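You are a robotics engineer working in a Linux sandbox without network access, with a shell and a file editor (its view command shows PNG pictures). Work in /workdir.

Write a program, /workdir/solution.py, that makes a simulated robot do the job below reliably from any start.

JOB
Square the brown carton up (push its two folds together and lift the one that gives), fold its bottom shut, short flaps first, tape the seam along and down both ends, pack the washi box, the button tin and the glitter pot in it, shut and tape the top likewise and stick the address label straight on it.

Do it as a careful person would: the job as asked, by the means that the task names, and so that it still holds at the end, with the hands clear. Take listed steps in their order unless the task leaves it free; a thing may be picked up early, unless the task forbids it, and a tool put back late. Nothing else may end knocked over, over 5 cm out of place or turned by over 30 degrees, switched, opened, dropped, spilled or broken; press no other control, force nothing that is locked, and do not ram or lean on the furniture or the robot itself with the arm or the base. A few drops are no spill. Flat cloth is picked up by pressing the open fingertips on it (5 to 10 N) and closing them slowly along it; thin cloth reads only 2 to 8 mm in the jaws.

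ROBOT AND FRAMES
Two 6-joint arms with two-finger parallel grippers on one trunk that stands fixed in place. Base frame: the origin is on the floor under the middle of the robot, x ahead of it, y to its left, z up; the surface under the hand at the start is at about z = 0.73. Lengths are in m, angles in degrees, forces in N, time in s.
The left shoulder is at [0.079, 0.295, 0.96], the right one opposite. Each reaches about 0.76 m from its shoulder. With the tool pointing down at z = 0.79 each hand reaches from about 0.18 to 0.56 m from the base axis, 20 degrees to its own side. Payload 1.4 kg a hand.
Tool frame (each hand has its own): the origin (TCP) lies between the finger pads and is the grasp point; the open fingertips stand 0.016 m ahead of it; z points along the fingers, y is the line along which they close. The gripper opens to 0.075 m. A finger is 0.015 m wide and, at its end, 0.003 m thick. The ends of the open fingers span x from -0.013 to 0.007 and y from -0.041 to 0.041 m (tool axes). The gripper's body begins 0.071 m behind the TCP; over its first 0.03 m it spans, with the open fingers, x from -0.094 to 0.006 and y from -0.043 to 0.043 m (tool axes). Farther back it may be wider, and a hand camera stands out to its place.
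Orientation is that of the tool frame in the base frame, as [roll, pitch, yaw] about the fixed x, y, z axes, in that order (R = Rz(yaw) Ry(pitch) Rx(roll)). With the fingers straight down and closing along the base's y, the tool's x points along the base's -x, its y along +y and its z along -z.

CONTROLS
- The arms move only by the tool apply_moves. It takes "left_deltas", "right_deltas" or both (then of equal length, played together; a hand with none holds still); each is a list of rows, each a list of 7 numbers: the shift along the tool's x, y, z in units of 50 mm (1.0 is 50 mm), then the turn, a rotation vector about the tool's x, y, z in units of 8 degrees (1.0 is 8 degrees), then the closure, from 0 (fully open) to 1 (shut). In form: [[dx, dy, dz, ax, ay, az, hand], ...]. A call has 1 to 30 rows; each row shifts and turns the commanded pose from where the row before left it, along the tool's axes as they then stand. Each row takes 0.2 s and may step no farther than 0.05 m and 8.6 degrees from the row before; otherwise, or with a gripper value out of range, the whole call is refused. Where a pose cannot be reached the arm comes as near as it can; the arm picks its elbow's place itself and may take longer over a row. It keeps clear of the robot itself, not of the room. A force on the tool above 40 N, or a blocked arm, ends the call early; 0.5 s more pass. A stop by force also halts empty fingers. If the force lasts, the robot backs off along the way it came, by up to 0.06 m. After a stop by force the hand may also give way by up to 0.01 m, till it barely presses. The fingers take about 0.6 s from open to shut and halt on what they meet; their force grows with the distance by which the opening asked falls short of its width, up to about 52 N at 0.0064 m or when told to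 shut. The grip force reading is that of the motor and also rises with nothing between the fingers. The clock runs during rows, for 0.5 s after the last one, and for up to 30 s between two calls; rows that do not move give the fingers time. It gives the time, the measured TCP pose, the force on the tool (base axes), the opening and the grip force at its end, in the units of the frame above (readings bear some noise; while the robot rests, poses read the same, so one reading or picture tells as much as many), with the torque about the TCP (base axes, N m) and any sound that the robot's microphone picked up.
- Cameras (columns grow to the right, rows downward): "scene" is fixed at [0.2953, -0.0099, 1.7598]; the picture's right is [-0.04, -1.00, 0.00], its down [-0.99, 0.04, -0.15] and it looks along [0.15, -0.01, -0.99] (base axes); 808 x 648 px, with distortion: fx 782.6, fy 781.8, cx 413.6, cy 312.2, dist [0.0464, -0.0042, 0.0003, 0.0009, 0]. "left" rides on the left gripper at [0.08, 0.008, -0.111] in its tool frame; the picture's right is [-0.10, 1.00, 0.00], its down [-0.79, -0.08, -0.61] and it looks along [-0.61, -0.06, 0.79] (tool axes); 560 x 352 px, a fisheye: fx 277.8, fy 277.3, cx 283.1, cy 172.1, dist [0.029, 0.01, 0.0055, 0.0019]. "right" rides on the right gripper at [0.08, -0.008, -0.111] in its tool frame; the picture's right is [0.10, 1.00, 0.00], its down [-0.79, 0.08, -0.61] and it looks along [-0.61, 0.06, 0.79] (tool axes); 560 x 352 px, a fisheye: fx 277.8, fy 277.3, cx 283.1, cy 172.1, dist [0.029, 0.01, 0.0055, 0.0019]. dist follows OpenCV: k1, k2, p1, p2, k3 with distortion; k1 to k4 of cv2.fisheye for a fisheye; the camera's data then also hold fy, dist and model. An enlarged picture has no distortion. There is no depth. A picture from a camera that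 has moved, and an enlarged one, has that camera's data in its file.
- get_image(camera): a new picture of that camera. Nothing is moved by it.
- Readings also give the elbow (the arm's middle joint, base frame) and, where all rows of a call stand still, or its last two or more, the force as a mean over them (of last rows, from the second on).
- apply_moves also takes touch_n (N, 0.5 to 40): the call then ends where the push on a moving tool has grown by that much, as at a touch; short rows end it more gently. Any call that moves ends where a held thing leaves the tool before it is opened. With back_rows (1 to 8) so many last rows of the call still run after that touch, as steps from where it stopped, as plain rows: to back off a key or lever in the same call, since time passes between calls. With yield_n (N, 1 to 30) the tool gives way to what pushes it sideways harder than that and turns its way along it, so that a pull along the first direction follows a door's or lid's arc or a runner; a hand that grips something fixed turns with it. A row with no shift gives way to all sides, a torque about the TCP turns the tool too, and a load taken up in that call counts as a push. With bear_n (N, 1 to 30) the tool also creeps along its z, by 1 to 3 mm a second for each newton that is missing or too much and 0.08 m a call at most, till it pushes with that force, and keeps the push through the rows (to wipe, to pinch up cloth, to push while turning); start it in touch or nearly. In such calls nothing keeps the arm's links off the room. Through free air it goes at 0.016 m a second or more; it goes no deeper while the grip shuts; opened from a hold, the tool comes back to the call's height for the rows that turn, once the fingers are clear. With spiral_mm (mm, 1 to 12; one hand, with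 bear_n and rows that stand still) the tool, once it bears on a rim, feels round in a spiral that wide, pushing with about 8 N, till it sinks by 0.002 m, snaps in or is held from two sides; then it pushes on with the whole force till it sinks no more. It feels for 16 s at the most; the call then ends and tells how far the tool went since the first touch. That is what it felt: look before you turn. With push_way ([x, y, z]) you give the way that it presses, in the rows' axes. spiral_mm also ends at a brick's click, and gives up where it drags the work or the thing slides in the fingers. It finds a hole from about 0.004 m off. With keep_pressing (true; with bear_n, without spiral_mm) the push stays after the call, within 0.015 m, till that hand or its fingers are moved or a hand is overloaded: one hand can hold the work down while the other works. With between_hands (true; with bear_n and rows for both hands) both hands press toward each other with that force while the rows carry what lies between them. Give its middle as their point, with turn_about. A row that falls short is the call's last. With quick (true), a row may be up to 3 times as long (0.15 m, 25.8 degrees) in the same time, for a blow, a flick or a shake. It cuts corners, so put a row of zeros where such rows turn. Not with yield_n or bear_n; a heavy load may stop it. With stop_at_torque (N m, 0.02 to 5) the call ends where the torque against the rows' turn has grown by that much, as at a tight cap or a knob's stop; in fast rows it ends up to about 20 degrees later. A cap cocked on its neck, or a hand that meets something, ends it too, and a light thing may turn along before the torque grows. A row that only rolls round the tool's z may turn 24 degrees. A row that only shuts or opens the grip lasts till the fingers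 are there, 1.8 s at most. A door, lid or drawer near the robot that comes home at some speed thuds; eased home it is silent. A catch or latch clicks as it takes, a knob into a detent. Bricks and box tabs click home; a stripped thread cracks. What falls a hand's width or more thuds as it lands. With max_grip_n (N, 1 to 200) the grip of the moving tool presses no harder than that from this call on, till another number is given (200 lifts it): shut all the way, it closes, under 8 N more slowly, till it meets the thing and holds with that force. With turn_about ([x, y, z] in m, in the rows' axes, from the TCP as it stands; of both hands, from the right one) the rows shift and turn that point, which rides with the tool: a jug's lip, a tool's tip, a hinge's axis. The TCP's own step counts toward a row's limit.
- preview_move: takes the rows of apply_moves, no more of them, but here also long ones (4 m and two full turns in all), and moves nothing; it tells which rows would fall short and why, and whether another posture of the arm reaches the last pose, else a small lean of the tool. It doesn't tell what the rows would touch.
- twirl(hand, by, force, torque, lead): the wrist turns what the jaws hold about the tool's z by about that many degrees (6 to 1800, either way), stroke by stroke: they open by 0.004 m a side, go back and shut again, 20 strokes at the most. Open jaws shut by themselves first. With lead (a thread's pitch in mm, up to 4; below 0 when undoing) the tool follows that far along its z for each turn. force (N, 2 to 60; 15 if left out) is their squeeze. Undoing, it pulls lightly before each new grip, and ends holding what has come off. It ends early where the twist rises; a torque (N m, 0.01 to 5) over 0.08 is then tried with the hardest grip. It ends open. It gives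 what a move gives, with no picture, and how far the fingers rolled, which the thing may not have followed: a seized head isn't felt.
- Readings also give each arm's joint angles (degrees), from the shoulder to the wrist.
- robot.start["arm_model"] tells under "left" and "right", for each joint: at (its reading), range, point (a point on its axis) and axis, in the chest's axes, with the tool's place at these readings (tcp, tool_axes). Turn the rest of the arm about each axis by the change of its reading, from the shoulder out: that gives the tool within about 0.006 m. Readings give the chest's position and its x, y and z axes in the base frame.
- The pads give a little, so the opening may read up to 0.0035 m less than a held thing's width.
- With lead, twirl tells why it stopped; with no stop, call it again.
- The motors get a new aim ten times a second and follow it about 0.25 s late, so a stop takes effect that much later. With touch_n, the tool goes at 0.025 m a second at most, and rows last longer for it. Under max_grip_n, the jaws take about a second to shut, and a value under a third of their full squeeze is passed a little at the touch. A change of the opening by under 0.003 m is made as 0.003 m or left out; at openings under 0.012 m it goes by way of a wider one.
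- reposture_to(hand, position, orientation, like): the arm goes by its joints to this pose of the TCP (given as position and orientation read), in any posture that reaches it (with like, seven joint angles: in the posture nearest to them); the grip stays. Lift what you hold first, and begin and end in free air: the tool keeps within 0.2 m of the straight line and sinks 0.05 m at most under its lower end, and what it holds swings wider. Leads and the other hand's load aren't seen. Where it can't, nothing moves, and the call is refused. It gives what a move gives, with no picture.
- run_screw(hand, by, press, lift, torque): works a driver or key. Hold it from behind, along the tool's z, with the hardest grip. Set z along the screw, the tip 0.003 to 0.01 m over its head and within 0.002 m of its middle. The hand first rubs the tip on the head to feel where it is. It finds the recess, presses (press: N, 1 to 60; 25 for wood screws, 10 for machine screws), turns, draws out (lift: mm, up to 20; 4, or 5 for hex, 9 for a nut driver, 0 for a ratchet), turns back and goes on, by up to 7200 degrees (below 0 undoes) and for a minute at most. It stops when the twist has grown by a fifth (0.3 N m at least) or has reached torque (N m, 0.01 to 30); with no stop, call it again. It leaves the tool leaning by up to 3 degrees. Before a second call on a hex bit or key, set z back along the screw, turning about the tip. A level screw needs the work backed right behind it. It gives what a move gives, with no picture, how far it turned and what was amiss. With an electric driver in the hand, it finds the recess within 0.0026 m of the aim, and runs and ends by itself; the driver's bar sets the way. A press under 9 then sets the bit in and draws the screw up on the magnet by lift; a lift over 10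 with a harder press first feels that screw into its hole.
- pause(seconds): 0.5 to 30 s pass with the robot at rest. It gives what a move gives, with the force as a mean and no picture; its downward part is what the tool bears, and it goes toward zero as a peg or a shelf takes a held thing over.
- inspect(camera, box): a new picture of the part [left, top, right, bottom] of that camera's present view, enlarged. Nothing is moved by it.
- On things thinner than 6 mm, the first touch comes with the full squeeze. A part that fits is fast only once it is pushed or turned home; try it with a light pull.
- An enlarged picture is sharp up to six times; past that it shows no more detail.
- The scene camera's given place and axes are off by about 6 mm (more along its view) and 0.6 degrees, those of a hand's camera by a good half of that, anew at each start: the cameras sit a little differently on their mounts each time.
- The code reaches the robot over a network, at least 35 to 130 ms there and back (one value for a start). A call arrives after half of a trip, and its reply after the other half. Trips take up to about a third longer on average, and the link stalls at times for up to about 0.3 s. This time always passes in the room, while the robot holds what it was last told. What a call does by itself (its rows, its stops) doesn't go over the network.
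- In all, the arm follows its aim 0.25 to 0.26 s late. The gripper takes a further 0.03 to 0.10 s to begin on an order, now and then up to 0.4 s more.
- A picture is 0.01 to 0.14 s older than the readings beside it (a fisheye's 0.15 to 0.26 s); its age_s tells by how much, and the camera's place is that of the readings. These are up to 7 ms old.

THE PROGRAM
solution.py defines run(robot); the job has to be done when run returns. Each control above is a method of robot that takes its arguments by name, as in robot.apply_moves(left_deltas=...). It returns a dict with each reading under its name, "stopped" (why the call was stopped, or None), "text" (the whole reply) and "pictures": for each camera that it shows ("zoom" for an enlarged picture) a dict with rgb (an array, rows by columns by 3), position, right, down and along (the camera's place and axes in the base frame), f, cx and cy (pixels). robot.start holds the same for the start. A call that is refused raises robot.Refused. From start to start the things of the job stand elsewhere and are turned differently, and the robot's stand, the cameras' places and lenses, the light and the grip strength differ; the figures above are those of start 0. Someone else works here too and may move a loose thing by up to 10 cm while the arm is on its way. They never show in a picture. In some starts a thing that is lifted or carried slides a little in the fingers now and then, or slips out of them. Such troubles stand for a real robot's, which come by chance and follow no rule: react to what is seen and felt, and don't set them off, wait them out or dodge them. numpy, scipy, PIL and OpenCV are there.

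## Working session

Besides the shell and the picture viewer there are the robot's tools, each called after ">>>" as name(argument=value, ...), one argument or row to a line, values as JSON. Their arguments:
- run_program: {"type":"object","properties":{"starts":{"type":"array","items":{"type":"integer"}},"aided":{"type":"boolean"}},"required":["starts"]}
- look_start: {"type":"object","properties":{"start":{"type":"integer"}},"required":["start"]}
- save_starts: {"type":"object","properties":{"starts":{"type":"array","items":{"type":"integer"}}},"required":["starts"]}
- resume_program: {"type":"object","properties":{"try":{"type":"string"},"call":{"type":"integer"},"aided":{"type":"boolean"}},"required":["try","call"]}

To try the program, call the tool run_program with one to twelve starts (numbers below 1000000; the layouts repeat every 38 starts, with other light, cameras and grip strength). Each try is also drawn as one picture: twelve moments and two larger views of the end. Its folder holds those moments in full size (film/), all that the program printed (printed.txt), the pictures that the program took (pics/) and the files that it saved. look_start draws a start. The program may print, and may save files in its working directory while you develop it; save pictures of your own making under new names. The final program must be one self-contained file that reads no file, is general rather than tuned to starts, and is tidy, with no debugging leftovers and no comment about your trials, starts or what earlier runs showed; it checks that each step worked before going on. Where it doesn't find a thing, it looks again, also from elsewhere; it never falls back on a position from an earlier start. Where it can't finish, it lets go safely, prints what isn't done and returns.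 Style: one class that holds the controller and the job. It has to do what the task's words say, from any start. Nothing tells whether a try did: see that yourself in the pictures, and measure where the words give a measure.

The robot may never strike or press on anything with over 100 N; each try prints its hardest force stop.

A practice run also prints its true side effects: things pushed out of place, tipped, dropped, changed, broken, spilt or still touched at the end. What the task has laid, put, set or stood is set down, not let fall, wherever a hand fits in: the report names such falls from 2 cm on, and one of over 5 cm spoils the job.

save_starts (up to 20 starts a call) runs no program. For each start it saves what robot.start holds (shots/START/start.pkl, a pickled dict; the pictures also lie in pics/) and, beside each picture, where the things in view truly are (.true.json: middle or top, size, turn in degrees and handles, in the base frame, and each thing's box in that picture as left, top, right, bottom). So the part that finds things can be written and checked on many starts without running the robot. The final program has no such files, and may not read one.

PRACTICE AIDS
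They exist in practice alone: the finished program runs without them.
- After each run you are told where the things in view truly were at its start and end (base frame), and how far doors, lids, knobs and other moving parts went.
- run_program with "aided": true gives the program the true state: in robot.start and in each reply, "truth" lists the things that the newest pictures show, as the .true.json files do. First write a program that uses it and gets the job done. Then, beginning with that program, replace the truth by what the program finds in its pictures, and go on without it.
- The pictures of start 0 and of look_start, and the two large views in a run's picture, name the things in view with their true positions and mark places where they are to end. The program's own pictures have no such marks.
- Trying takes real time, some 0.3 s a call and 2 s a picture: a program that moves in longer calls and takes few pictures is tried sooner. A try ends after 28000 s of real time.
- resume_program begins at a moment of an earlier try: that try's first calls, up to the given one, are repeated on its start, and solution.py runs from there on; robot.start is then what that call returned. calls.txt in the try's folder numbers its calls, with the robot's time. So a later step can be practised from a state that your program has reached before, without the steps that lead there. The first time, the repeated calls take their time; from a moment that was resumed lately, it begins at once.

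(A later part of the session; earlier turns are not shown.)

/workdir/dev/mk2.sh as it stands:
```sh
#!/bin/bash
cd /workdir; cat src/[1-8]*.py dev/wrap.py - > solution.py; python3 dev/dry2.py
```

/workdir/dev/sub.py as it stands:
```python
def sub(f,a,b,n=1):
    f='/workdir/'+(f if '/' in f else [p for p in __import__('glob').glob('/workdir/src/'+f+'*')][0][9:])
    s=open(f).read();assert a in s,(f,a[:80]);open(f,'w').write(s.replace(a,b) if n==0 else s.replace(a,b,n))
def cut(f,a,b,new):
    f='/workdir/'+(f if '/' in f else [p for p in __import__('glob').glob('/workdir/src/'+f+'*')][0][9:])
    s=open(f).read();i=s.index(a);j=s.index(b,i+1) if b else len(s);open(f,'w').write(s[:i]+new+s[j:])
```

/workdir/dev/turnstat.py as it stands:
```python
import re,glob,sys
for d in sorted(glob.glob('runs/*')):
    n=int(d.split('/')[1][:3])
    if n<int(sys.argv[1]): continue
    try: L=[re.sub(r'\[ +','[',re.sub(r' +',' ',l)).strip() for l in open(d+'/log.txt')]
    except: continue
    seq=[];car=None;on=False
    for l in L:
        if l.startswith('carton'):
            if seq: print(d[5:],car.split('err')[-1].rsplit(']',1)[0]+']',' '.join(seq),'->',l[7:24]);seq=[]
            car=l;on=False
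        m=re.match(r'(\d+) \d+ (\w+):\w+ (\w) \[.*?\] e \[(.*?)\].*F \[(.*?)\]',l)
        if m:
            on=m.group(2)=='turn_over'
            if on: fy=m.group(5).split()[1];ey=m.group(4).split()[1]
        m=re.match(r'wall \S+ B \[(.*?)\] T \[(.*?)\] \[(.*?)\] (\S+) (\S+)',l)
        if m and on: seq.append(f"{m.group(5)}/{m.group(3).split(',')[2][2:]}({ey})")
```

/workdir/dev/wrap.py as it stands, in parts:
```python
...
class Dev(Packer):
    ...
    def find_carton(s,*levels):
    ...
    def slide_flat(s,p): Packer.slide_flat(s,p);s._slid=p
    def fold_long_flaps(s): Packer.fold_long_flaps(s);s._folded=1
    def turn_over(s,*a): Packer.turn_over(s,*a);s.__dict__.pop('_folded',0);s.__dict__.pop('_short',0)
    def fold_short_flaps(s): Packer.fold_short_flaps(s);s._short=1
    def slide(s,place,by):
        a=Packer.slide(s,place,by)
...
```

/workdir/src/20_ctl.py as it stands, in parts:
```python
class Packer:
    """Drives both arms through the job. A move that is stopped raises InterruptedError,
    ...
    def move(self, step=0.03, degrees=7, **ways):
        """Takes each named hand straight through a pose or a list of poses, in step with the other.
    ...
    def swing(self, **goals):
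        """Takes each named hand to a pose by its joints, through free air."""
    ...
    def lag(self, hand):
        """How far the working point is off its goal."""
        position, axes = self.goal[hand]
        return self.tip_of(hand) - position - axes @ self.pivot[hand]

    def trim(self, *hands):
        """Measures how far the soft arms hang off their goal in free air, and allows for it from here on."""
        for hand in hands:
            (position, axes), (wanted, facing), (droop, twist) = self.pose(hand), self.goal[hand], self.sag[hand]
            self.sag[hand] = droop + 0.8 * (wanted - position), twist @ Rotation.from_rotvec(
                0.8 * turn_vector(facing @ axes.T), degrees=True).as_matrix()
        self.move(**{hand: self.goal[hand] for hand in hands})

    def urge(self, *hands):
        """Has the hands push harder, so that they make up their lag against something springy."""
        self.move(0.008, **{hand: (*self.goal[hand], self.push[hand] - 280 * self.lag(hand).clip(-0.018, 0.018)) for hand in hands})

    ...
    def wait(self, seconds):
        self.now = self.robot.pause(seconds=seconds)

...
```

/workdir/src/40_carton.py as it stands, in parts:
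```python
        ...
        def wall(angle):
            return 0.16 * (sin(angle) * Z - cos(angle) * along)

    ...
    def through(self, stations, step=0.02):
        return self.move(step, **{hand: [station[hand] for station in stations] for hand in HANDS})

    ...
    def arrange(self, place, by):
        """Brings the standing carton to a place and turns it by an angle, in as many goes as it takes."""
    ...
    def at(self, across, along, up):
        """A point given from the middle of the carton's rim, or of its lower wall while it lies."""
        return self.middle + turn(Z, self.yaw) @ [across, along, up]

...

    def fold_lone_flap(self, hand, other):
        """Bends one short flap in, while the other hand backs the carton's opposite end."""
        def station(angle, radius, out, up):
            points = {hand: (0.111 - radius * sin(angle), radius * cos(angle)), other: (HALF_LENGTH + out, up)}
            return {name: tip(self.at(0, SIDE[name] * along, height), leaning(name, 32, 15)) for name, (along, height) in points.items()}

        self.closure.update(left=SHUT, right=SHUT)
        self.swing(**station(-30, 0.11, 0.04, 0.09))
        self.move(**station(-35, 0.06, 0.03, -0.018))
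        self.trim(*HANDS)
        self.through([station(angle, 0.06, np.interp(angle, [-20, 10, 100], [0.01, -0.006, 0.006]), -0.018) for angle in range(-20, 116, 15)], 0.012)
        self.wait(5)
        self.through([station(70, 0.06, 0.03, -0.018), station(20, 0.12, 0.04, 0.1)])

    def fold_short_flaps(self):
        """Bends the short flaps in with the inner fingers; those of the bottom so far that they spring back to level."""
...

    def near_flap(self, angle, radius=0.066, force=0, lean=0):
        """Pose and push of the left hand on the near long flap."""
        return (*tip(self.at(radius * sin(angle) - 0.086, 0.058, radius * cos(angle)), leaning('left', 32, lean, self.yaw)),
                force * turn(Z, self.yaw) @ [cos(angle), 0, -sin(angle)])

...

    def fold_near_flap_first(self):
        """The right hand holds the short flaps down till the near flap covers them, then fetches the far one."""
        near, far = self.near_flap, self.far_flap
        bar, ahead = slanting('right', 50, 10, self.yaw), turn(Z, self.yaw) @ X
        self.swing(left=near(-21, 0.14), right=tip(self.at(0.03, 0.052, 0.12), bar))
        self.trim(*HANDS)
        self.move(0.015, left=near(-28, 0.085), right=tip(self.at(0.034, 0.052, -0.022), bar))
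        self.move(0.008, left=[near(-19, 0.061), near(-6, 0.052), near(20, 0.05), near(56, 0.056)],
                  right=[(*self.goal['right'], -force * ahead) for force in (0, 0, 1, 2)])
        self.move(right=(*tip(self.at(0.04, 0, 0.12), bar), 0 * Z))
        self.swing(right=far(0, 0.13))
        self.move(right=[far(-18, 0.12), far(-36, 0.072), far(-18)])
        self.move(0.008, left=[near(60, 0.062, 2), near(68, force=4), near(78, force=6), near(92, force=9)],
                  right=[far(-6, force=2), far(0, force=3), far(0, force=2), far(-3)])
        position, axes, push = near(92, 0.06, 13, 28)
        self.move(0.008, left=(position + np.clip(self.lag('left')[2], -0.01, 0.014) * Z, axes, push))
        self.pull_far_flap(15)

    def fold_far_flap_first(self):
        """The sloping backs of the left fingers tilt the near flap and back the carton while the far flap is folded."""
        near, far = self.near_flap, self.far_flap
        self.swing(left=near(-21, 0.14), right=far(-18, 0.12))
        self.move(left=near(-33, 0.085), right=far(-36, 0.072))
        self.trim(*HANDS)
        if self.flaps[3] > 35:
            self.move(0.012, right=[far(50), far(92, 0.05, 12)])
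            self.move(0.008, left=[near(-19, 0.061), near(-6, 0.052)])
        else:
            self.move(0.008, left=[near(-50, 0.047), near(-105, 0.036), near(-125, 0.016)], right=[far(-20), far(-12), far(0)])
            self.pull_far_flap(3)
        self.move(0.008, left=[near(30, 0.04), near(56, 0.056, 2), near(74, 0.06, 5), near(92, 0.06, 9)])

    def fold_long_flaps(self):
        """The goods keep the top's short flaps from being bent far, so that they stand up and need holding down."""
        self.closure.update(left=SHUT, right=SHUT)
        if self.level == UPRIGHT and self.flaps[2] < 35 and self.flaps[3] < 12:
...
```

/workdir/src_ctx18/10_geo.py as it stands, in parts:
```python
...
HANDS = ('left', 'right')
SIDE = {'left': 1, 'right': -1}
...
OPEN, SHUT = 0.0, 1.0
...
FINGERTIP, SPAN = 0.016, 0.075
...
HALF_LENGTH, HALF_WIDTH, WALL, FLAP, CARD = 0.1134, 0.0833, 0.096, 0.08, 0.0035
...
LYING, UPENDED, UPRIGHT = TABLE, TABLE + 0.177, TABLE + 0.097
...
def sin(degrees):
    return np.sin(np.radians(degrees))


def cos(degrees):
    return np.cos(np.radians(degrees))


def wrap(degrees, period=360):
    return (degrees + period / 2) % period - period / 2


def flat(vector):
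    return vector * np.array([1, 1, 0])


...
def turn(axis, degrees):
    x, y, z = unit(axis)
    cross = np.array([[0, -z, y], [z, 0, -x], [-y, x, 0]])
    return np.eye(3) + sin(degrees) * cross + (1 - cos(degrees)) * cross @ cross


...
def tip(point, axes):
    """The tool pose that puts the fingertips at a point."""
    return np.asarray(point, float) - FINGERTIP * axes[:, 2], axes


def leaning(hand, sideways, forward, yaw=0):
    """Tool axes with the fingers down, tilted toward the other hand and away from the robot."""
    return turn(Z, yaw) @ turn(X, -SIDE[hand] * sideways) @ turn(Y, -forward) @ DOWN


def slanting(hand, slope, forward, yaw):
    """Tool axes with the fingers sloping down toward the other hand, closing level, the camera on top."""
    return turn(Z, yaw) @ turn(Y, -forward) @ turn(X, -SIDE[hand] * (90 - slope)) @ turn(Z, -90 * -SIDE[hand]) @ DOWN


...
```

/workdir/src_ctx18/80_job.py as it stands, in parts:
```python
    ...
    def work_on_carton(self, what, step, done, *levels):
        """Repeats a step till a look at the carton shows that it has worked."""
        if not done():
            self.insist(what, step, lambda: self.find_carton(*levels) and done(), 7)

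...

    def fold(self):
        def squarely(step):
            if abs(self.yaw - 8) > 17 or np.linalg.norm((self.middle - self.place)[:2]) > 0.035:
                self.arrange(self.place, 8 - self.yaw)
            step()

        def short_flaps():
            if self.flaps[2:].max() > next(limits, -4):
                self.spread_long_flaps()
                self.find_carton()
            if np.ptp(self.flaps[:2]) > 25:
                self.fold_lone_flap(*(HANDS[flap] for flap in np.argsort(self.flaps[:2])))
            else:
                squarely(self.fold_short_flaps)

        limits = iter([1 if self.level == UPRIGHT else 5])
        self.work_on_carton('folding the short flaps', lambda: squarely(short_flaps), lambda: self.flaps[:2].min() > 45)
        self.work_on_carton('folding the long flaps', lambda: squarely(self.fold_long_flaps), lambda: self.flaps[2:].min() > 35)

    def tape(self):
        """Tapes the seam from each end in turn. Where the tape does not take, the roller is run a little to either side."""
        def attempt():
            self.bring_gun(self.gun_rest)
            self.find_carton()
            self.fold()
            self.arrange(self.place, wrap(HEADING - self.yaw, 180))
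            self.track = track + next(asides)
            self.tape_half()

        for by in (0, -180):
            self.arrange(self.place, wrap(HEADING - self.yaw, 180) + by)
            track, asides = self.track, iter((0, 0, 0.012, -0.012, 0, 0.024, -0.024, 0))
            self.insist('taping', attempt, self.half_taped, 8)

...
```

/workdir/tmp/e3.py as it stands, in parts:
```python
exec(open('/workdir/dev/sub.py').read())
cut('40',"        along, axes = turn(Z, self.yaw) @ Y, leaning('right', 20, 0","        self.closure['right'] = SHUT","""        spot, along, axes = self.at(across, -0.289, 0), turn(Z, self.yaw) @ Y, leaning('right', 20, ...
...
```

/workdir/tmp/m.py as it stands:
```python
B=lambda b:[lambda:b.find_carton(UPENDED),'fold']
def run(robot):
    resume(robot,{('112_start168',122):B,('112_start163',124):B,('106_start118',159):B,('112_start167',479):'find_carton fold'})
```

```bash
cd /workdir; cat dev/sub.py; cat > tmp/e.py <<'EOF'
exec(open('dev/sub.py').read())
cut('40','    def fold_lone_flap','    def near_flap','''    def beside(self, hand, along, up):
        """A point given from the middle of the rim, toward the wall that faces a hand."""
        return self.middle + turn(Z, wrap(self.yaw, 90)) @ [0, SIDE[hand] * along, up]

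    def fold_lone_flap(self, half, deepest, hand, other):
        """Bends one flap in, while the other hand backs the opposite wall."""
        def station(angle, radius, out, up):
            points = {hand: (half - radius * sin(angle), radius * cos(angle)), other: (half + out, up)}
            return {name: tip(self.beside(name, *point), leaning(name, 32, 15)) for name, point in points.items()}

        self.closure.update(left=SHUT, right=SHUT)
        self.swing(**station(-30, 0.11, 0.04, 0.09))
        self.move(**station(-35, 0.06, 0.03, -0.018))
        self.trim(*HANDS)
        for angles in ((-20, -5, 10, 25), (40, 55), np.linspace(70, min(deepest, 115), 3)):
            self.through([station(angle, 0.06, np.interp(angle, [-20, 10, 100], [0.012, -0.004, 0.008]), -0.018) for angle in angles], 0.012)
            self.urge(*HANDS)
        self.wait(10)
        self.push.update(left=0 * Z, right=0 * Z)
        self.through([station(70, 0.06, 0.03, -0.018), station(20, 0.12, 0.04, 0.1)])

    def fold_pair(self, half, deepest):
        """Bends two opposite flaps in with the inner fingers."""
        def station(angle, further=0):
            radius = further + np.interp(angle, [40, 90, 150], [0.06, 0.05, 0.06])
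            axes = {hand: leaning(hand, np.interp(angle, [90, 150], [28, 16]), 15, wrap(self.yaw, 90)) for hand in HANDS}
            return {hand: (*tip(self.beside(hand, half - radius * sin(angle), radius * cos(angle))
                                + SIDE[hand] * SPAN / 2 * axes[hand][:, 1], axes[hand]), 0 * Z) for hand in HANDS}

        self.closure.update(left=OPEN, right=OPEN)
        self.swing(**station(-20, 0.06))
        self.move(**station(-30))
        self.trim(*HANDS)
        self.through([station(angle) for angle in range(-20, 41, 15)], 0.012)
        if (self.lag('left') - self.lag('right'))[1] > 0.05:
            self.through([station(-30), station(-20, 0.06)])
            raise InterruptedError('the flaps are jammed')
        self.through([station(angle) for angle in np.linspace(55, deepest, 7)], 0.012)
        self.urge(*HANDS)
        self.wait(10)
        self.through([station(angle) for angle in np.linspace(deepest, 40, 5)] + [station(20, 0.07)])

    def fold_flaps(self):
        """Folds the two flaps that face the hands, the bottom's short ones so far that they spring back to level."""
        if abs(self.yaw) < 45:
            angles, half, deepest = self.flaps[:2], HALF_LENGTH, 151 if self.level == UPENDED else 115
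        else:
            angles, half, deepest = self.flaps[[3, 2] if self.yaw > 0 else [2, 3]], HALF_WIDTH, 98
        if np.ptp(angles) > 25:
            self.fold_lone_flap(half - 0.002, deepest, *(HANDS[flap] for flap in np.argsort(angles)))
        else:
            self.fold_pair(half - 0.002, deepest)

''')
s=open('src/40_carton.py').read()
i=s.index('    def near_flap')
s=s[:i]+'''    def fold_near_flap_first(self):
        """Folds the long flaps over short ones that the goods have kept from being bent far.

        The right hand holds the short flaps down till the near flap covers them, then fetches the far one."""
        def near(angle, radius=0.066, force=0, lean=0):
            return (*tip(self.at(radius * sin(angle) - 0.086, 0.058, radius * cos(angle)), leaning('left', 32, lean, self.yaw)),
                    force * turn(Z, self.yaw) @ [cos(angle), 0, -sin(angle)])

        def far(angle, radius=0.06, force=0):
            axes = leaning('right', 35, np.interp(angle, [20, 90], [24, 10]), self.yaw)
            return (*tip(self.at(0.086 - radius * sin(angle), 0.03, radius * cos(angle)), axes),
                    force * turn(Z, self.yaw) @ [-cos(angle), 0, -sin(angle)])

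        bar, ahead, pull = slanting('right', 50, 10, self.yaw), turn(Z, self.yaw) @ X, 3
        self.closure.update(left=SHUT, right=SHUT)
        self.swing(left=near(-21, 0.14), right=tip(self.at(0.03, 0.052, 0.12), bar))
        self.trim(*HANDS)
        self.move(0.015, left=near(-28, 0.085), right=tip(self.at(0.034, 0.052, -0.022), bar))
        self.move(0.008, left=[near(-19, 0.061), near(-6, 0.052), near(20, 0.05), near(56, 0.056)],
                  right=[(*self.goal['right'], -force * ahead) for force in (0, 0, 1, 2)])
        self.move(right=(*tip(self.at(0.04, 0, 0.12), bar), 0 * Z))
        self.swing(right=far(0, 0.13))
        self.move(right=[far(-18, 0.12), far(-36, 0.072), far(-18)])
        self.move(0.008, left=[near(60, 0.062, 2), near(68, force=4), near(78, force=6), near(92, force=9)],
                  right=[far(-6, force=2), far(0, force=3), far(0, force=2), far(-3)])
        position, axes, push = near(92, 0.06, 13, 28)
        self.move(0.008, left=(position + np.clip(self.lag('left')[2], -0.01, 0.014) * Z, axes, push))
        for angle, force in ((15, 1), (35, 3), (42, 3), (50, 4), (62, 5), (76, 6), (92, 8)):
            position, axes, push = far(angle, np.interp(angle, [15, 50, 76], [0.06, 0.048, 0.052]), force)
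            push -= pull * min(1.4 * cos(angle), 1) * ahead
            self.move(0.012, left=(*self.goal['left'], -0.6 * flat(push) - 15 * Z), right=(position, axes, push))
            pull = np.clip(pull + 250 * self.lag('right') @ ahead, 0, 12)
        self.wait(10)
        self.move(left=near(25, 0.1, lean=15), right=far(20, 0.11))
'''
open('src/40_carton.py','w').write(s)
cut('80','    def fold(self)','    def tape(self)','''    def fold(self):
        def squarely(step, yaw=8):
            if abs(wrap(yaw - self.yaw, 180)) > 17 or np.linalg.norm((self.middle - self.place)[:2]) > 0.035:
                self.arrange(self.place, wrap(yaw - self.yaw, 180))
            step()

        def short_flaps():
            if self.flaps[2:].max() > next(limits, -4):
                squarely(self.spread_long_flaps)
                self.find_carton()
            squarely(self.fold_flaps)

        def long_flaps():
            if self.level == UPRIGHT and self.flaps[2:].max() < 35:
                squarely(self.fold_near_flap_first)
            else:
                squarely(self.fold_flaps, 84)

        limits = iter([1 if self.level == UPRIGHT else 5])
        self.work_on_carton('folding the short flaps', short_flaps, lambda: self.flaps[:2].min() > 45)
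        self.work_on_carton('folding the long flaps', long_flaps, lambda: self.flaps[2:].min() > 35)

''')
w=open('dev/wrap.py').read()
w=w.replace("    def fold_long_flaps(s): Packer.fold_long_flaps(s);s._folded=1\n","    def fold_near_flap_first(s): Packer.fold_near_flap_first(s);s._folded=1\n")
w=w.replace("    def fold_short_flaps(s): Packer.fold_short_flaps(s);s._short=1\n","    def fold_flaps(s): Packer.fold_flaps(s);setattr(s,'_short' if abs(s.yaw)<45 else '_folded',1)\n")
open('dev/wrap.py','w').write(w)
EOF
python3 tmp/e.py; export OMP_NUM_THREADS=1; K=2 dev/mk2.sh < tmp/m.py; K=0 dev/mk2.sh < tmp/m.py; sed -n '/^def fit_carton/,/^def fit_held/p' src/16_fit.py
```

```text
def sub(f,a,b,n=1):
    f='/workdir/'+(f if '/' in f else [p for p in __import__('glob').glob('/workdir/src/'+f+'*')][0][9:])
    s=open(f).read();assert a in s,(f,a[:80]);open(f,'w').write(s.replace(a,b) if n==0 else s.replace(a,b,n))
def cut(f,a,b,new):
    f='/workdir/'+(f if '/' in f else [p for p in __import__('glob').glob('/workdir/src/'+f+'*')][0][9:])
    s=open(f).read();i=s.index(a);j=s.index(b,i+1) if b else len(s);open(f,'w').write(s[:i]+new+s[j:])
eased call 8 right 10 [-22.  58.  14. 108.  59. -26.] 1.041
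eased call 36 left 14 [40. 60. 14. 77. 76. 41.] 1.097
dry ok 37 calls 81 s
dry ok 30 calls 66 s
def fit_carton(camera, masked, level, near):
    """Score, rim, yaw, shear and flap angles of the carton where it stands."""
    def shear(yaw, ends):
        return 90 + np.clip(ends - yaw, -35, 35) * (level == UPENDED)

    def model(x, y, yaw, ends, *flaps):
        return panels(camera['position'], np.array([x, y, level - WALL / 2]), turn(Z, yaw), shear(yaw, ends), flaps, 90 * (level == UPRIGHT))

    def fine(values):
        """Adds to the score how far the flaps' free edges lie where the flutes of the card show."""
        boards = model(*values)
        ends = (boards[:, [0, 4]] + boards[:, [1, 5]]) / 2
        ends = ends[(ends[:, 0, 2] > level - 0.02) & (np.linalg.norm(boards[:, 0] - boards[:, 2], axis=1) < WALL - 0.005)]
        return shapes(values) + 90 * np.nansum(sample(camera, flutes, np.linspace(ends[:, 0], ends[:, 1], 20)[1:-1]))

    def placed(flaps):
        x, y, yaw = climb(lambda v: rough([*v, v[2], *flaps]), [(*(near[:2] + shift), 0) for shift in (0, *0.08 * CIRCLE[::3, :2])],
                          (0.025, 0.025, 20))
        best = max((moved(rough, [(x, y, yaw + sector + by, yaw + sector + by) for by in (-15, 0, 15)], flaps, 0.008)
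                    for sector in (0, 45, 90, 135)), key=rough)
        return moved(shapes, [best[:4]], flaps, 0.003)

    def moved(score, starts, flaps, stride):
        return np.r_[climb(lambda v: score([*v, *flaps]), starts, stride * np.array([1, 1, 700, 700])), flaps]

    rough, shapes = (card_scorer(camera, factor, masked, model) for factor in (4, 2))
    flutes = cv2.GaussianBlur(np.tanh(cv2.cornerMinEigenVal(camera['tints'][..., 2].copy(), 5) / 0.015), (0, 0), 2.5)
    values = max(map(placed, ((0, 0, 0, 0), (68, 68, -2, -2), (88, 88, 52, 52), (90, 90, 90, 90))), key=fine)
    for flap in range(7, 3, -1):
        angles = range(-30, 20 if values[4:6].max() < 20 else 91, 2) if flap > 5 else range(82 if values[6:].max() > 35 else -6, 91, 4)
        other = max((np.r_[values[:flap], angle, values[flap + 1:]] for angle in angles), key=fine)
        if fine(other) > fine(values) + 5 * abs(other - values).sum():
            values = other
    leaning_over = np.r_[-FLAP * sin(1) * turn(Z, values[2])[:2, 0], 0, 0, 0, 0, 1, -1] * (values[6:].max() < 20)
    values = max((values + by * leaning_over for by in range(-8, 9, 2)), key=lambda other: fine(other) - 5 * abs(other[6] - other[7]))
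    x, y, yaw, ends, *_ = values = moved(fine, [values[:4]], values[4:], 0.002)
    flaps = values[[4, 5, 6, 7] if abs(wrap(yaw)) < 90 else [5, 4, 7, 6]]
    return shapes(values), np.array([x, y, level + 0.004 * (flaps[2:].min() > 30)]), wrap(yaw, 180), shear(yaw, ends), flaps


def fit_held_carton(camera, middle, yaw, level):
```

>>> resume_program(
  try="106_start118",
  call=159,
  aided=true,
)

```text
start 118: the program ran to its end; ended at 356 s after 37 calls; force stops 0; side effects: none; picture: runs/125_start118/film.png
truly, at the start (base frame, m): brown carton middle [0.491, -0.227, 0.732], turned -67.0 degrees; washi box middle [0.673, 0.046, 0.75], turned 78.0 degrees; brown carton inside top [0.452, -0.243, 0.813], turned -67.0 degrees; button tin middle [0.582, 0.015, 0.752], turned 91.0 degrees; glitter pot middle [0.596, 0.104, 0.761], turned 81.0 degrees; address label middle [0.474, 0.078, 0.811], turned 81.0 degrees; brown carton left bottom flap middle [0.401, -0.232, 0.738], turned to 0.0 degrees (shut 90.0, open 0.0); brown carton front bottom flap middle [0.409, -0.262, 0.732], turned to 0.0 degrees (shut 90.0, open 0.0); brown carton left wall middle [0.479, -0.199, 0.738], turned to 2.0 degrees (shut 90.0, open 0.0); label feeder middle [0.448, 0.082, 0.773], turned 81.0 degrees; brown carton left top flap middle [0.557, -0.166, 0.738], turned to 0.0 degrees (shut 90.0, open 0.0); brown carton front top flap middle [0.573, -0.192, 0.732], turned to 0.0 degrees (shut 90.0, open 0.0); brown carton back bottom flap middle [0.471, -0.409, 0.741], turned to 0.0 degrees (shut 90.0, open 0.0); brown carton back wall middle [0.553, -0.374, 0.741], turned to 178.0 degrees (shut 90.0, open 0.0); card mat middle [0.545, 0.067, 0.733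], turned 81.0 degrees; brown carton back top flap middle [0.635, -0.34, 0.741], turned to 0.0 degrees (shut 90.0, open 0.0)
truly, at the end (base frame, m): brown carton middle [0.48, -0.288, 0.859], turned -7.0 degrees; washi box middle [0.673, 0.046, 0.75], turned 78.0 degrees; brown carton inside top [0.49, -0.207, 0.901], turned -7.0 degrees; button tin middle [0.582, 0.015, 0.752], turned 91.0 degrees; glitter pot middle [0.596, 0.104, 0.761], turned 81.0 degrees; address label middle [0.474, 0.078, 0.811], turned 81.0 degrees; label feeder middle [0.448, 0.082, 0.773], turned 81.0 degrees
truly, parts that move: brown carton left bottom flap turns from 90 (shut) to 0 (open) degrees: 0 at the start, 0 to 142 on the way, 87.4 at the end; brown carton front bottom flap turns from 90 (shut) to 0 (open) degrees: 0 at the start, 0 to 90.3 on the way, 53.1 at the end; brown carton left wall turns from 90 (shut) to 0 (open) degrees: 2 at the start, 2 to 91.9 on the way, 89.8 at the end; brown carton left top flap turns from 90 (shut) to 0 (open) degrees: 0 at the start, 0 to 0 on the way, 0 at the end; brown carton front top flap turns from 90 (shut) to 0 (open) degrees: 0 at the start, -2.9 to 3.5 on the way, 0.1 at the end; brown carton back bottom flap turns from 90 (shut) to 0 (open) degrees: 0 at the start, -6.8 to 90.3 on the way, 53.1 at the end; brown carton back wall turns from 90 (shut) to 0 (open) degrees: 178 at the start, 88.1 to 178 on the way, 90.2 at the end; brown carton back top flap turns from 90 (shut) to 0 (open) degrees: 0 at the start, -0.3 to 3.9 on the way, 1.6 at the end
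```

>>> resume_program(
  try="112_start163",
  call=124,
  aided=true,
)

```text
start 163: the program ran to its end; ended at 290 s after 37 calls; force stops 0; side effects: none; picture: runs/126_start163/film.png
truly, at the start (base frame, m): brown carton middle [0.439, -0.093, 0.732], turned -73.0 degrees; washi box middle [0.505, 0.118, 0.75], turned 35.0 degrees; brown carton inside top [0.399, -0.106, 0.813], turned -73.0 degrees; button tin middle [0.417, 0.157, 0.752], turned 48.0 degrees; glitter pot middle [0.488, 0.213, 0.761], turned 38.0 degrees; address label middle [0.38, 0.276, 0.811], turned 38.0 degrees; brown carton left bottom flap middle [0.349, -0.089, 0.738], turned to 0.0 degrees (shut 90.0, open 0.0); brown carton front bottom flap middle [0.354, -0.119, 0.732], turned to 0.0 degrees (shut 90.0, open 0.0); brown carton left wall middle [0.431, -0.065, 0.738], turned to 2.0 degrees (shut 90.0, open 0.0); label feeder middle [0.363, 0.297, 0.773], turned 38.0 degrees; card mat middle [0.424, 0.22, 0.733], turned 38.0 degrees; brown carton left top flap middle [0.512, -0.04, 0.738], turned to 0.0 degrees (shut 90.0, open 0.0); brown carton back bottom flap middle [0.401, -0.272, 0.741], turned to 0.0 degrees (shut 90.0, open 0.0); brown carton front top flap middle [0.524, -0.068, 0.732], turned to 0.0 degrees (shut 90.0, open 0.0); brown carton back wall middle [0.486, -0.246, 0.741], turned to 178.0 degrees (shut 90.0, open 0.0); brown carton back top flap middle [0.571, -0.221, 0.741], turned to 0.0 degrees (shut 90.0, open 0.0)
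truly, at the end (base frame, m): brown carton middle [0.442, -0.243, 0.859], turned -1.0 degrees; washi box middle [0.505, 0.118, 0.75], turned 35.0 degrees; brown carton inside top [0.444, -0.161, 0.901], turned -1.0 degrees; button tin middle [0.417, 0.157, 0.752], turned 48.0 degrees; glitter pot middle [0.488, 0.213, 0.761], turned 38.0 degrees; address label middle [0.38, 0.276, 0.811], turned 38.0 degrees; label feeder middle [0.363, 0.297, 0.773], turned 38.0 degrees; card mat middle [0.424, 0.22, 0.733], turned 38.0 degrees; brown carton back wall middle [0.452, -0.08, 0.859], turned to 92.4 degrees (shut 90.0, open 0.0)
truly, parts that move: brown carton left bottom flap turns from 90 (shut) to 0 (open) degrees: 0 at the start, 0 to 163 on the way, 98.8 at the end; brown carton front bottom flap turns from 90 (shut) to 0 (open) degrees: 0 at the start, -2 to 90.4 on the way, 53.2 at the end; brown carton left wall turns from 90 (shut) to 0 (open) degrees: 2 at the start, 2 to 87.6 on the way, 87.6 at the end; brown carton left top flap turns from 90 (shut) to 0 (open) degrees: 0 at the start, 0 to 0 on the way, -0 at the end; brown carton back bottom flap turns from 90 (shut) to 0 (open) degrees: 0 at the start, -1.7 to 90.3 on the way, 53.2 at the end; brown carton front top flap turns from 90 (shut) to 0 (open) degrees: 0 at the start, -0.6 to 3.7 on the way, 1.8 at the end; brown carton back wall turns from 90 (shut) to 0 (open) degrees: 178 at the start, 92.4 to 178 on the way, 92.4 at the end; brown carton back top flap turns from 90 (shut) to 0 (open) degrees: 0 at the start, -2.8 to 1.4 on the way, -1 at the end
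```

```bash
cd /workdir; dev/fl 125_start118 168 230; dev/fl 126_start163 130 190 | grep -v lide
```

```text
168 pair:th l e[6 -2 -4] F[7 -5 2] m4 r e[3 -3 -3] F[-7 1 -3] | 86,87,0,-7 494,-197,901 -95
169 park:sw l e[3 -4 0] F[1 -1 2] r e[0 3 -1] F[-1 -2 2]
carton B [497 -192] -5 89 [90 82 -2 -6] err [3 4] 0.2
171 lide:sw l e[-1 5 -2] F[-6 4 -3] r e[-1 -2 -1] F[-6 4 -2]
172 lide:mo l e[-5 4 0] F[1 1 2] r e[-6 2 3] F[0 0 2]
173 lide:tr l e[1 -1 -1] F[-7 3 0] r e[2 -1 -2] F[-6 3 0]
174 lide:mo l e[9 14 -7] F[-7 12 1] r e[1 -18 -11] F[3 -12 3] | 86,87,0,-7 498,-197,901 -96
175 lide:th l e[2 -1 -5] F[3 -4 -2] r e[6 -2 -1] F[-5 3 0] | 86,87,0,-7 46,-207,901 -38
176 lide:mo l e[7 -7 1] F[0 0 -2] r e[9 -2 -5] F[0 1 -1]
177 park:sw l e[3 0 1] F[0 -1 3] r e[1 -3 2] F[0 -2 2]
carton B [464 -203] 53 87 [86 86 0 -6] err [4 4] 1.2
179 lide:sw l e[-3 7 -5] F[-5 3 0] r e[-6 -3 -3] F[-2 1 -1] | 86,87,0,-7 46,-207,901 -38
180 lide:mo l e[-5 3 -3] F[0 1 1] r e[-9 1 -1] F[0 -1 1]
181 lide:tr l e[0 -1 0] F[-6 4 1] r e[1 0 -1] F[-4 1 0]
182 lide:mo l e[21 12 3] F[1 13 3] r e[-9 -10 -11] F[-10 -8 4] | 86,87,0,15 468,-21,903 -39
183 lide:th l e[5 -2 -2] F[6 -4 1] r e[7 -1 0] F[-5 3 1] | 86,86,0,2 486,-214,901 -7
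184 lide:mo l e[7 -4 -1] F[-2 2 -3] r e[5 -1 -3] F[-3 2 -3]
185 park:sw l e[3 -2 2] F[2 0 1] r e[-2 1 -1] F[-1 -2 2]
carton B [484 -210] 83 92 [90 90 2 2] err [-2 5] 0.1
187 pair:sw l e[0 5 -3] F[-7 5 -3] r e[-1 -2 0] F[-5 3 -3]
188 pair:mo l e[-3 2 2] F[-1 0 2] r e[-9 1 -3] F[5 -3 0]
189 pair:tr l e[3 -3 0] F[-2 1 0] m4 r e[2 -2 1] F[-6 2 -1]
190 pair:th l e[4 15 -5] F[-5 12 3] m4 r e[4 -8 -1] F[3 -7 4] | 87,87,44,37 488,-211,901 -7
191 pair:th l e[8 -5 10] F[-2 3 5] m3 r e[5 3 9] F[1 -6 11] | 90,90,90,87 489,-207,901 -7
192 urge:mo l e[8 -3 5] F[5 2 10] m3 r e[4 5 8] F[2 -5 12] | 90,90,90,90 489,-206,901 -7
194 pair:th l e[4 1 -5] F[4 -4 1] m3 r e[10 0 2] F[-6 1 -1] | 87,87,53,53 49,-207,901 -7
195 park:sw l e[3 -3 0] F[0 -1 1] r e[1 3 -2] F[0 -3 2]
carton B [491 -202] 83 90 [88 88 54 54] err [1 5] 0.2
130 pair:th l e[7 -17 10] F[-3 0 6] r e[3 13 7] F[-2 3 4] | 141,132,-2,-2 426,-133,901 -92
131 urge:mo l e[4 -3 -1] F[-1 0 3] r e[2 3 2] F[0 4 2] | 160,143,-2,-2 425,-134,901 -91
133 pair:th l e[9 -6 3] F[-5 4 -4] r e[10 -4 -2] F[-1 -1 -1] | 99,97,-2,-2 426,-131,901 -90
134 park:sw l e[3 -3 2] F[1 -1 2] r e[3 2 -5] F[0 -2 2]
carton B [423 -142] 0 88 [90 68 -2 -2] err [-1 -10] 1.1
142 park:sw l e[4 -1 2] F[2 -1 2] r e[4 -8 -1] F[0 -3 2]
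carton B [436 -144] 45 88 [90 90 -2 -2] err [0 -7] 1.0
150 park:sw l e[3 -5 2] F[0 0 1] r e[6 1 -5] F[-1 -2 2]
carton B [444 -159] 89 87 [90 86 0 0] err [-2 -9] 0.9
152 pair:sw l e[-2 3 0] F[-6 4 -3] r e[1 -2 0] F[-3 2 -1]
153 pair:mo l e[-5 5 0] F[0 0 1] r e[-5 0 -2] F[5 -3 1]
154 pair:tr l e[2 0 -2] F[-5 4 -2] r e[2 -1 -1] F[-2 0 -1]
155 pair:th l e[2 0 4] F[-4 8 5] r e[2 -3 1] F[3 -6 4] | 99,88,39,39 443,-159,901 -1
156 pair:th l e[2 -13 15] F[-5 8 10] r e[2 3 8] F[-1 -3 6] | 99,90,89,90 443,-163,901 -1
157 urge:mo l e[2 -12 13] F[-4 5 16] r e[2 2 6] F[1 -3 10] | 99,90,90,90 443,-163,901 -1
159 pair:th l e[9 -10 6] F[-6 4 -2] r e[10 -3 1] F[-5 0 -2] | 99,89,53,53 444,-161,901 -1
160 park:sw l e[-3 -4 -3] F[0 0 2] r e[4 -1 -2] F[0 -2 2]
carton B [444 -168] 89 87 [88 88 52 54] err [-1 -7] 0.6
```

>>> resume_program(
  try="112_start167",
  call=479,
  aided=true,
)

```text
start 167: the program ran to its end; ended at 918 s after 31 calls; force stops 0; side effects: none; picture: runs/127_start167/film.png
truly, at the start (base frame, m): brown carton middle [0.434, -0.145, 0.732], turned -90.0 degrees; washi box middle [0.461, 0.101, 0.75], turned -81.0 degrees; brown carton inside top [0.391, -0.145, 0.813], turned -90.0 degrees; button tin middle [0.535, 0.163, 0.752], turned -68.0 degrees; glitter pot middle [0.553, 0.075, 0.761], turned -78.0 degrees; address label middle [0.658, 0.143, 0.811], turned -78.0 degrees; brown carton left bottom flap middle [0.349, -0.115, 0.738], turned to 0.0 degrees (shut 90.0, open 0.0); brown carton front bottom flap middle [0.345, -0.145, 0.732], turned to 0.0 degrees (shut 90.0, open 0.0); brown carton left wall middle [0.434, -0.115, 0.738], turned to 2.0 degrees (shut 90.0, open 0.0); brown carton back bottom flap middle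 [0.345, -0.305, 0.741], turned to 0.0 degrees (shut 90.0, open 0.0); brown carton back wall middle [0.434, -0.305, 0.741], turned to 178.0 degrees (shut 90.0, open 0.0); brown carton left top flap middle [0.518, -0.115, 0.738], turned to 0.0 degrees (shut 90.0, open 0.0); brown carton front top flap middle [0.522, -0.145, 0.732], turned to 0.0 degrees (shut 90.0, open 0.0); brown carton back top flap middle [0.522, -0.305, 0.741], turned to 0.0 degrees (shut 90.0, open 0.0); card mat middle [0.588, 0.128, 0.733], turned -78.0 degrees; carton leaflet middle [0.728, -0.22, 0.863], turned -90.0 degrees
truly, at the end (base frame, m): brown carton middle [0.355, -0.154, 0.78], turned 95.0 degrees; glitter pot middle [0.466, -0.136, 0.759], turned 48.0 degrees; address label middle [0.658, 0.143, 0.811], turned -78.0 degrees
truly, parts that move: brown carton left bottom flap turns from 90 (shut) to 0 (open) degrees: 0 at the start, 0 to 89.9 on the way, 89.8 at the end; brown carton front bottom flap turns from 90 (shut) to 0 (open) degrees: 0 at the start, 0 to 90.2 on the way, 90.1 at the end; brown carton left wall turns from 90 (shut) to 0 (open) degrees: 2 at the start, 2 to 89.5 on the way, 89.5 at the end; brown carton back bottom flap turns from 90 (shut) to 0 (open) degrees: 0 at the start, 0 to 90.2 on the way, 90.1 at the end; brown carton back wall turns from 90 (shut) to 0 (open) degrees: 178 at the start, 90.5 to 178 on the way, 90.5 at the end; brown carton left top flap turns from 90 (shut) to 0 (open) degrees: 0 at the start, 0 to 113.5 on the way, 87.7 at the end; brown carton front top flap turns from 90 (shut) to 0 (open) degrees: 0 at the start, -0.5 to 90.3 on the way, 52.6 at the end; brown carton back top flap turns from 90 (shut) to 0 (open) degrees: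 0 at the start, -1.4 to 90.3 on the way, 52.2 at the end
```

```bash
cd /workdir; dev/fl 127_start167 479 530 T | cut -c1-130 | grep -E '\||carton'; cat dev/sm; dev/sm 112_start170 | tail -22
```

```text
carton T [430 -147] 17 90 [2 0 -2 0] err [0 4] 0.8 | 0,2,0,-1 43,-151,738 106
484 pair:th l e[3 -2 2] F[-4 6 4] r e[3 -4 -2] F[5 -5 1] | 41,38,0,-1 43,-151,738 106
485 pair:th l e[8 -13 11] F[-3 3 4] r e[0 5 6] F[-1 -1 5] | 105,93,0,-1 43,-152,738 106
486 urge:mo l e[6 -7 3] F[0 0 3] r e[0 2 3] F[-3 0 3] | 108,102,0,-1 43,-152,738 106
488 pair:th l e[7 -6 0] F[1 0 -2] r e[8 -2 -4] F[2 0 -2] | 64,62,0,-1 43,-152,738 106
carton T [430 -148] 17 90 [62 66 -2 0] err [0 4] 0.9
493 near:mo l e[1 -3 2] F[-1 0 2] r e[11 6 16] F[-6 -1 15] L15 | 110,98,0,1 432,-15,743 105
494 near:mo l e[-6 -7 6] F[-8 3 4] r e[13 7 15] F[-2 0 13] L14 | 114,99,43,3 434,-149,745 105
495 near:mo r e[5 5 -2] F[1 1 -1] L14 | 86,85,37,-1 444,-147,738 101
497 near:mo r e[5 2 -1] F[7 2 1] | 86,85,37,9 444,-147,738 101
498 near:mo l e[-16 -9 5] F[-8 3 11] r e[11 0 3] F[-3 0 -2] | 89,89,80,9 436,-147,738 95
499 near:mo l e[-11 -6 -5] F[-6 6 19] | 90,90,87,9 436,-147,738 95
500 near:mo l e[-9 -5 -6] F[-7 5 18] r e[11 2 -1] F[10 3 1] | 90,90,90,22 436,-147,738 95
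501 near:mo l e[-8 -5 -5] F[-11 5 16] r e[12 4 4] F[5 2 4] | 90,90,90,36 436,-147,738 95
502 near:mo l e[-7 -4 -5] F[-8 1 18] r e[-3 2 -1] F[1 0 6] | 90,90,90,56 436,-147,738 95
503 near:mo l e[-6 -5 -5] F[-10 5 16] r e[-11 0 -3] F[-2 0 4] | 90,90,90,69 436,-147,738 95
504 near:mo l e[-7 -6 -5] F[-8 2 16] r e[-7 2 -2] F[-4 -1 4] | 90,90,90,75 436,-147,738 95
505 near:mo l e[-7 -6 -5] F[-6 5 17] r e[-3 2 -2] F[-4 2 4] | 90,90,90,84 436,-147,738 95
506 near:mo l e[-8 -6 -6] F[-4 3 16] r e[-2 3 3] F[-6 0 11] | 90,90,90,90 436,-147,738 95
508 near:mo l e[6 -7 1] F[0 -2 -3] r e[0 0 -4] F[6 0 1] | 88,88,53,52 436,-147,738 95
carton T [436 -144] 5 90 [86 88 52 54] err [0 3] 0.1
#!/bin/bash
# summary of a run's log: dev/sm 076_start13 [pattern]
cd /workdir; sed 's/\[ */[/g; s/  */ /g; s/-999/?/g; s/array//g; s/np.float64//g' runs/$1/log.txt | grep -E "${2:-^ (carton|trouble|held|eye|gun|taped|thing|packed|recover|draw|label|LABEL)|stopped|out of|leant}" | grep -v "recover:" | cut -c1-${3:-170}
 carton B [453 -168] 15 90 [90 90 90 90] err [0 1] 0.9
 gun flat [362 -650] 24 err [2 4 0] 1 0
 carton B [453 -168] 15 89 [90 90 90 90] err [0 2] 0.9
 held [6 1] -0.0 err [-1 1] 1.3
 gun flat [373 -654] 23 err [13 0 0] 0 0
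 carton B [458 -166] 15 89 [90 86 82 90] err [0 1] 1.1
 taped True [1.0, 1.0, 0.14] 0
 carton B [458 -166] 15 89 [90 90 84 90] err [0 1] 0.8
 carton B [465 -335] 5 89 [90 82 76 90] err [1 2] 0.6
 carton B [465 -336] 5 90 [90 82 76 90] err [1 1] 0.6
 carton B [460 -338] 4 90 [90 90 78 90] err [1 1] 0.6
 carton B [460 -337] 4 91 [90 90 84 90] err [1 1] 1.0
 carton B [459 -335] 4 90 [90 90 90 90] err [0 1] 0.7
 carton B [460 -334] 4 89 [90 90 90 90] err [1 1] 0.9
 carton B [461 -336] 4 89 [90 90 90 90] err [1 2] 0.4
 carton B [461 -337] 4 91 [82 90 82 90] err [1 1] 0.4
 carton B [458 -336] 6 89 [90 82 90 90] err [1 0] 1.6
 carton B [458 -336] 5 89 [90 90 76 90] err [0 1] 1.0
 carton B [462 -340] 5 90 [82 90 78 90] err [1 1] 0.5
 carton B [461 -340] 6 89 [90 90 72 90] err [1 1] 1.6
 carton B [461 -336] 4 89 [90 90 90 90] err [1 1] 0.8
 recover
```

```bash
cd /workdir; grep -n "turn_over" runs/112_start170/log.txt | head -1; n=$(grep "turn_over" runs/112_start170/log.txt | head -1 | awk '{print $1}'); dev/lg2 112_start170 $n $((n+24)) 130; python3 dev/turnstat.py 105 | cut -c1-170; ls runs/112_start170/film
```

```text
567:335 652 turn_over:sw l [416  -6 942] e [-3  2 -4] [1 0 0] F [-5  3 -1] o 0 m 64 
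335 652 turn_over:sw l [416 -6 942] e [-3 2 -4] [1 0 0] F [-5 3 -1] o 0 m 64 
335 652 turn_over:sw r [503 -325 943] e [1 -2 -3] [-1 0 -1] F [-7 3 -1] o 0 m 20 
336 654 turn_over:mo l [418 -26 810] e [-6 1 -1] [1 1 -1] F [0 0 2] o 0 m 64 
336 654 turn_over:mo r [493 -302 811] e [-4 2 0] [0 1 0] F [0 -1 1] o 0 m 43 
337 655 turn_over:tr l [426 -28 811] e [2 -1 0] [0 0 0] F [-2 2 3] o 0 m 64 
337 655 turn_over:tr r [501 -303 809] e [3 1 -2] [0 -1 0] F [-5 1 2] o 0 m 43 
338 660 turn_over:th l [433 -59 893] e [1 -3 -3] [-1 -1 0] F [-2 7 -5] o 0 m 60 
338 660 turn_over:th r [495 -268 893] e [5 7 -3] [1 -1 1] F [2 -7 -2] o 0 m 38 
wall 89 B [90,90,90,90] T [2,0,-4,5] [0.459,-0.159,0.982] 107.0 90
339 664 turn_over:th l [359 -228 886] e [-6 -1 3] [0 1 -1] F [1 6 2] o 0 m 54 
339 664 turn_over:th r [375 -440 889] e [10 13 6] [3 -2 -2] F [0 -6 1] o 0 m 3 
wall 89 B [90,90,90,90] T [2,0,-4,5] [0.365,-0.326,0.976] 94.0 89
340 pause 1.5
341 671 turn_over:th l [473 -231 816] e [5 -4 4] [-1 -1 0] F [-8 8 1] o 0 m 7 
341 671 turn_over:th r [473 -451 811] e [5 2 -1] [1 -1 0] F [4 -2 1] o 0 m 7 
wall 89 B [90,90,90,90] T [2,0,-4,6] [0.464,-0.337,0.901] 94.0 90
342 674 turn_over:th l [477 -181 937] e [9 -4 -3] [-1 -1 1] F [0 -1 -3] o 0 m 10 
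342 674 turn_over:th r [471 -504 933] e [3 0 -7] [-1 -1 1] F [0 0 -2] o 0 m 4 
343 677 park:sw l [285 287 1043] e [5 -1 3] [-1 0 0] F [0 -2 2] o 0 m 25 
343 677 park:sw r [9 -589 1034] e [1 7 -6] [1 -1 1] F [-1 -3 2] o 0 m 32 
344 inspect scene [228, 185, 772, 648]
carton B [465 -335] 5 89 [90 82 76 90] err [1 2] 0.6
345 inspect scene [235, 186, 778, 648]
carton B [465 -336] 5 90 [90 82 76 90] err [1 1] 0.6
346 683 turn_over:sw l [452 -172 944] e [-3 1 -2] [1 0 -1] F [-7 5 -2] o 0 m 18 
346 683 turn_over:sw r [479 -499 941] e [-2 0 -5] [-1 0 -1] F [-4 4 -2] o 0 m 8 
347 685 turn_over:mo l [456 -190 809] e [-1 3 -2] [1 1 -1] F [0 0 2] o 0 m 37 
347 685 turn_over:mo r [482 -475 812] e [3 3 1] [0 -1 -1] F [-6 6 0] o 0 m 4 
348 686 turn_over:tr l [457 -193 806] e [0 0 -5] [0 0 0] F [8 -6 -1] o 0 m 40 
348 686 turn_over:tr r [476 -474 808] e [-3 4 -3] [1 0 -1] F [7 -5 -1] o 0 m 7 
349 690 turn_over:th l [454 -232 897] e [-5 -10 1] [-1 0 -1] F [6 2 0] o 0 m 10 
349 690 turn_over:th r [479 -443 892] e [3 5 -4] [1 -2 0] F [6 -10 -2] o 0 m 2 
wall 89 B [90,90,90,90] T [2,0,-4,6] [0.455,-0.332,0.982] 97.0 93
350 693 turn_over:th l [353 -230 882] e [-12 -3 -1] [0 1 -1] F [4 0 -1] o 0 m 54 
350 693 turn_over:th r [370 -441 889] e [5 12 6] [3 0 -1] F [0 -6 1] o 0 m 2 
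wall 89 B [90,90,90,90] T [2,0,-4,6] [0.357,-0.324,0.974] 93.0 91
351 pause 1.5
352 700 turn_over:th l [468 -231 817] e [0 -5 5] [-1 0 0] F [-8 7 2] o 0 m 10 
352 700 turn_over:th r [469 -452 810] e [1 1 -2] [0 0 1] F [-1 0 1] o 0 m 5 
wall 89 B [90,90,90,90] T [2,0,-4,6] [0.459,-0.338,0.901] 93.0 90
353 702 turn_over:th l [472 -182 938] e [4 -6 -2] [-1 -1 1] F [5 -6 0] o 0 m 13 
353 702 turn_over:th r [466 -505 932] e [-2 -1 -8] [-1 -1 0] F [5 -4 -1] o 0 m 6 
354 706 park:sw l [285 287 1041] e [5 -1 1] [-1 0 0] F [1 -1 1] o 0 m 25 
354 706 park:sw r [9 -587 1033] e [1 8 -7] [1 -1 1] F [-1 -1 1] o 0 m 32 
355 inspect scene [228, 185, 772, 648]
carton B [460 -338] 4 90 [90 90 78 90] err [1 1] 0.6
356 inspect scene [234, 186, 777, 648]
carton B [460 -337] 4 91 [90 90 84 90] err [1 1] 1.0
357 712 turn_over:sw l [451 -172 947] e [0 2 1] [1 0 0] F [-7 6 -2] o 0 m 19 
357 712 turn_over:sw r [475 -499 945] e [1 1 -1] [-1 0 -1] F [-5 5 -2] o 0 m 6 
358 714 turn_over:mo l [454 -193 812] e [1 1 1] [0 0 -1] F [-1 0 2] o 0 m 38 
358 714 turn_over:mo r [476 -478 811] e [3 2 0] [0 -1 -1] F [-2 2 0] o 0 m 4 
359 715 turn_over:tr l [453 -194 812] e [0 0 1] [0 0 -1] F [0 0 2] o 0 m 39 
359 715 turn_over:tr r [475 -480 811] e [2 0 0] [0 -1 0] F [-6 5 1] o 0 m 2 
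105_start104  [0 -1] 88/97(1) 49/789(-1) 90/738(-5) 90/738(-2) -> T [426 -337] 4 90
105_start106  [0 4] 87/97(3) 57/796(6) 90/738(-2) -> T [426 -337] 1 90
105_start109  [-2 1] 9/854(5) 40/802(5) 90/738(0) -> T [450 -340] 2 90
105_start110  [3 3] 74/807(7) 36/806(7) 90/738(2) -> T [445 -333] 1 90
105_start111  [-4 -1] 90/816(3) 45/798(6) 90/738(-1) 90/738(-2) -> T [421 -342] 0 90
105_start79  [-2 3] 15/897(7) 26/815(7) 90/738(1) -> T [475 -341] 3 90
105_start99  [1 2] 88/97(4) 14/824(8) 0/813(1) 0/813(-1) -> B [461 -340] 3 87
105_start99  [-102 -5] 0/813(-1) 76/784(1) 90/738(27) 90/738(2) -> T [542 -341] 33 9
106_start115  [-1 -1] 34/833(2) 37/805(7) 90/738(0) -> T [411 -343] 1 90
106_start116  [0 -1] 37/829(5) 16/828(9) 90/738(1) -> T [476 -338] 1 90
106_start119  [1 -7] 69/814(1) 29/808(5) 90/738(-3) -> T [428 -352] 6 90
106_start134  [0 -7] 77/964(0) 10/813(3) 0/813(-5) 0/813(-2) -> B [463 -352] -3 8
106_start134  [-105 -5] 90/738(13) 89/739(33) 89/739(57) -> T [495 -333] 4 90
106_start138  [-1 0] 88/969(1) 79/943(4) 90/901(-3) 90/901(0) -> B [464 -339] 2 89
106_start138  [-3 0] 36/823(-5) 37/8(3) 90/738(-4) 90/738(-1) -> T [418 -341] 1 90
106_start141  [-2 -1] 54/815(5) 42/797(13) 90/738(2) -> T [433 -340] -1 9
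106_start143  [-6 -2] 71/806(3) 11/827(5) 1/814(-3) 2/814(-1) -> B [433 -338] 2 93
106_start143  [-106 -10] 62/79(-1) 80/762(9) 90/738(-6) -> T [412 -344] 3 90
106_start144  [1 3] 88/971(1) 41/801(5) 90/738(-2) -> T [451 -335] 4 90
106_start148  [-4 -6] 66/805(5) 9/83(11) 1/814(-1) -> B [448 -337] 3 90
106_start148  [-104 -12] 90/738(21) 90/817(14) 90/738(-1) -> T [491 -397] 17 9
106_start149  [-3 0] 91/817(5) 32/807(7) 90/738(1) -> T [439 -342] 3 90
110_start148  [-104 -10] 108/799(9) 109/792(16) 90/738(3) -> T [467 -332] 1 90
112_start159  [0 3] 74/971(-2) 50/788(2) 90/738(-4) 90/738(-2) -> T [423 -342] 2 90
112_start160  [2 6] 34/839(2) 35/815(2) 90/738(-1) -> T [471 -337] 5 90
112_start161  [-2 -1] 43/82(0) 44/799(1) 90/738(-5) -> T [446 -344] 6 90
112_start162  [2 3] 19/851(3) 42/807(8) 90/738(1) -> T [436 -340] 1 90
112_start164  [0 -3] 66/963(2) 57/813(6) 90/738(0) -> T [431 -346] 2 90
112_start165  [1 3] 8/863(2) 47/8(7) 90/738(-1) -> T [418 -343] 0 90
112_start166  [0 1] 3/879(4) 37/808(9) 90/738(0) -> T [452 -342] 3 90
112_start167  [0 3] 41/826(0) 46/799(2) 90/738(-6) 90/738(-1) -> T [420 -347] 5 90
112_start169  [-2 -6] 8/857(2) 39/802(4) 90/738(4) 90/738(-2) -> T [410 -342] 2 90
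112_start170  [0 1] 90/982(7) 89/976(13) 90/901(2) -> B [465 -335] 5 89
112_start170  [1 1] 93/982(5) 91/974(12) 90/901(1) -> B [460 -338] 4 90
112_start170  [1 1] 90/979(11) 87/972(13) 90/901(2) -> B [459 -335] 4 90
112_start170  [1 1] 90/985(6) 88/973(12) 90/901(2) -> B [461 -336] 4 89
112_start170  [1 1] 94/978(6) 92/971(13) 90/901(2) -> B [458 -336] 6 89
112_start170  [0 1] 92/981(3) 90/972(11) 90/901(-1) -> B [462 -340] 5 90
112_start170  [1 1] 94/983(5) 93/971(9) 90/901(2) 90/901(1) -> B [461 -336] 4 89
00_0s.png
01_34s.png
02_55s.png
03_91s.png
04_131s.png
05_189s.png
06_278s.png
07_347s.png
08_491s.png
09_683s.png
10_758s.png
11_851s.png
```

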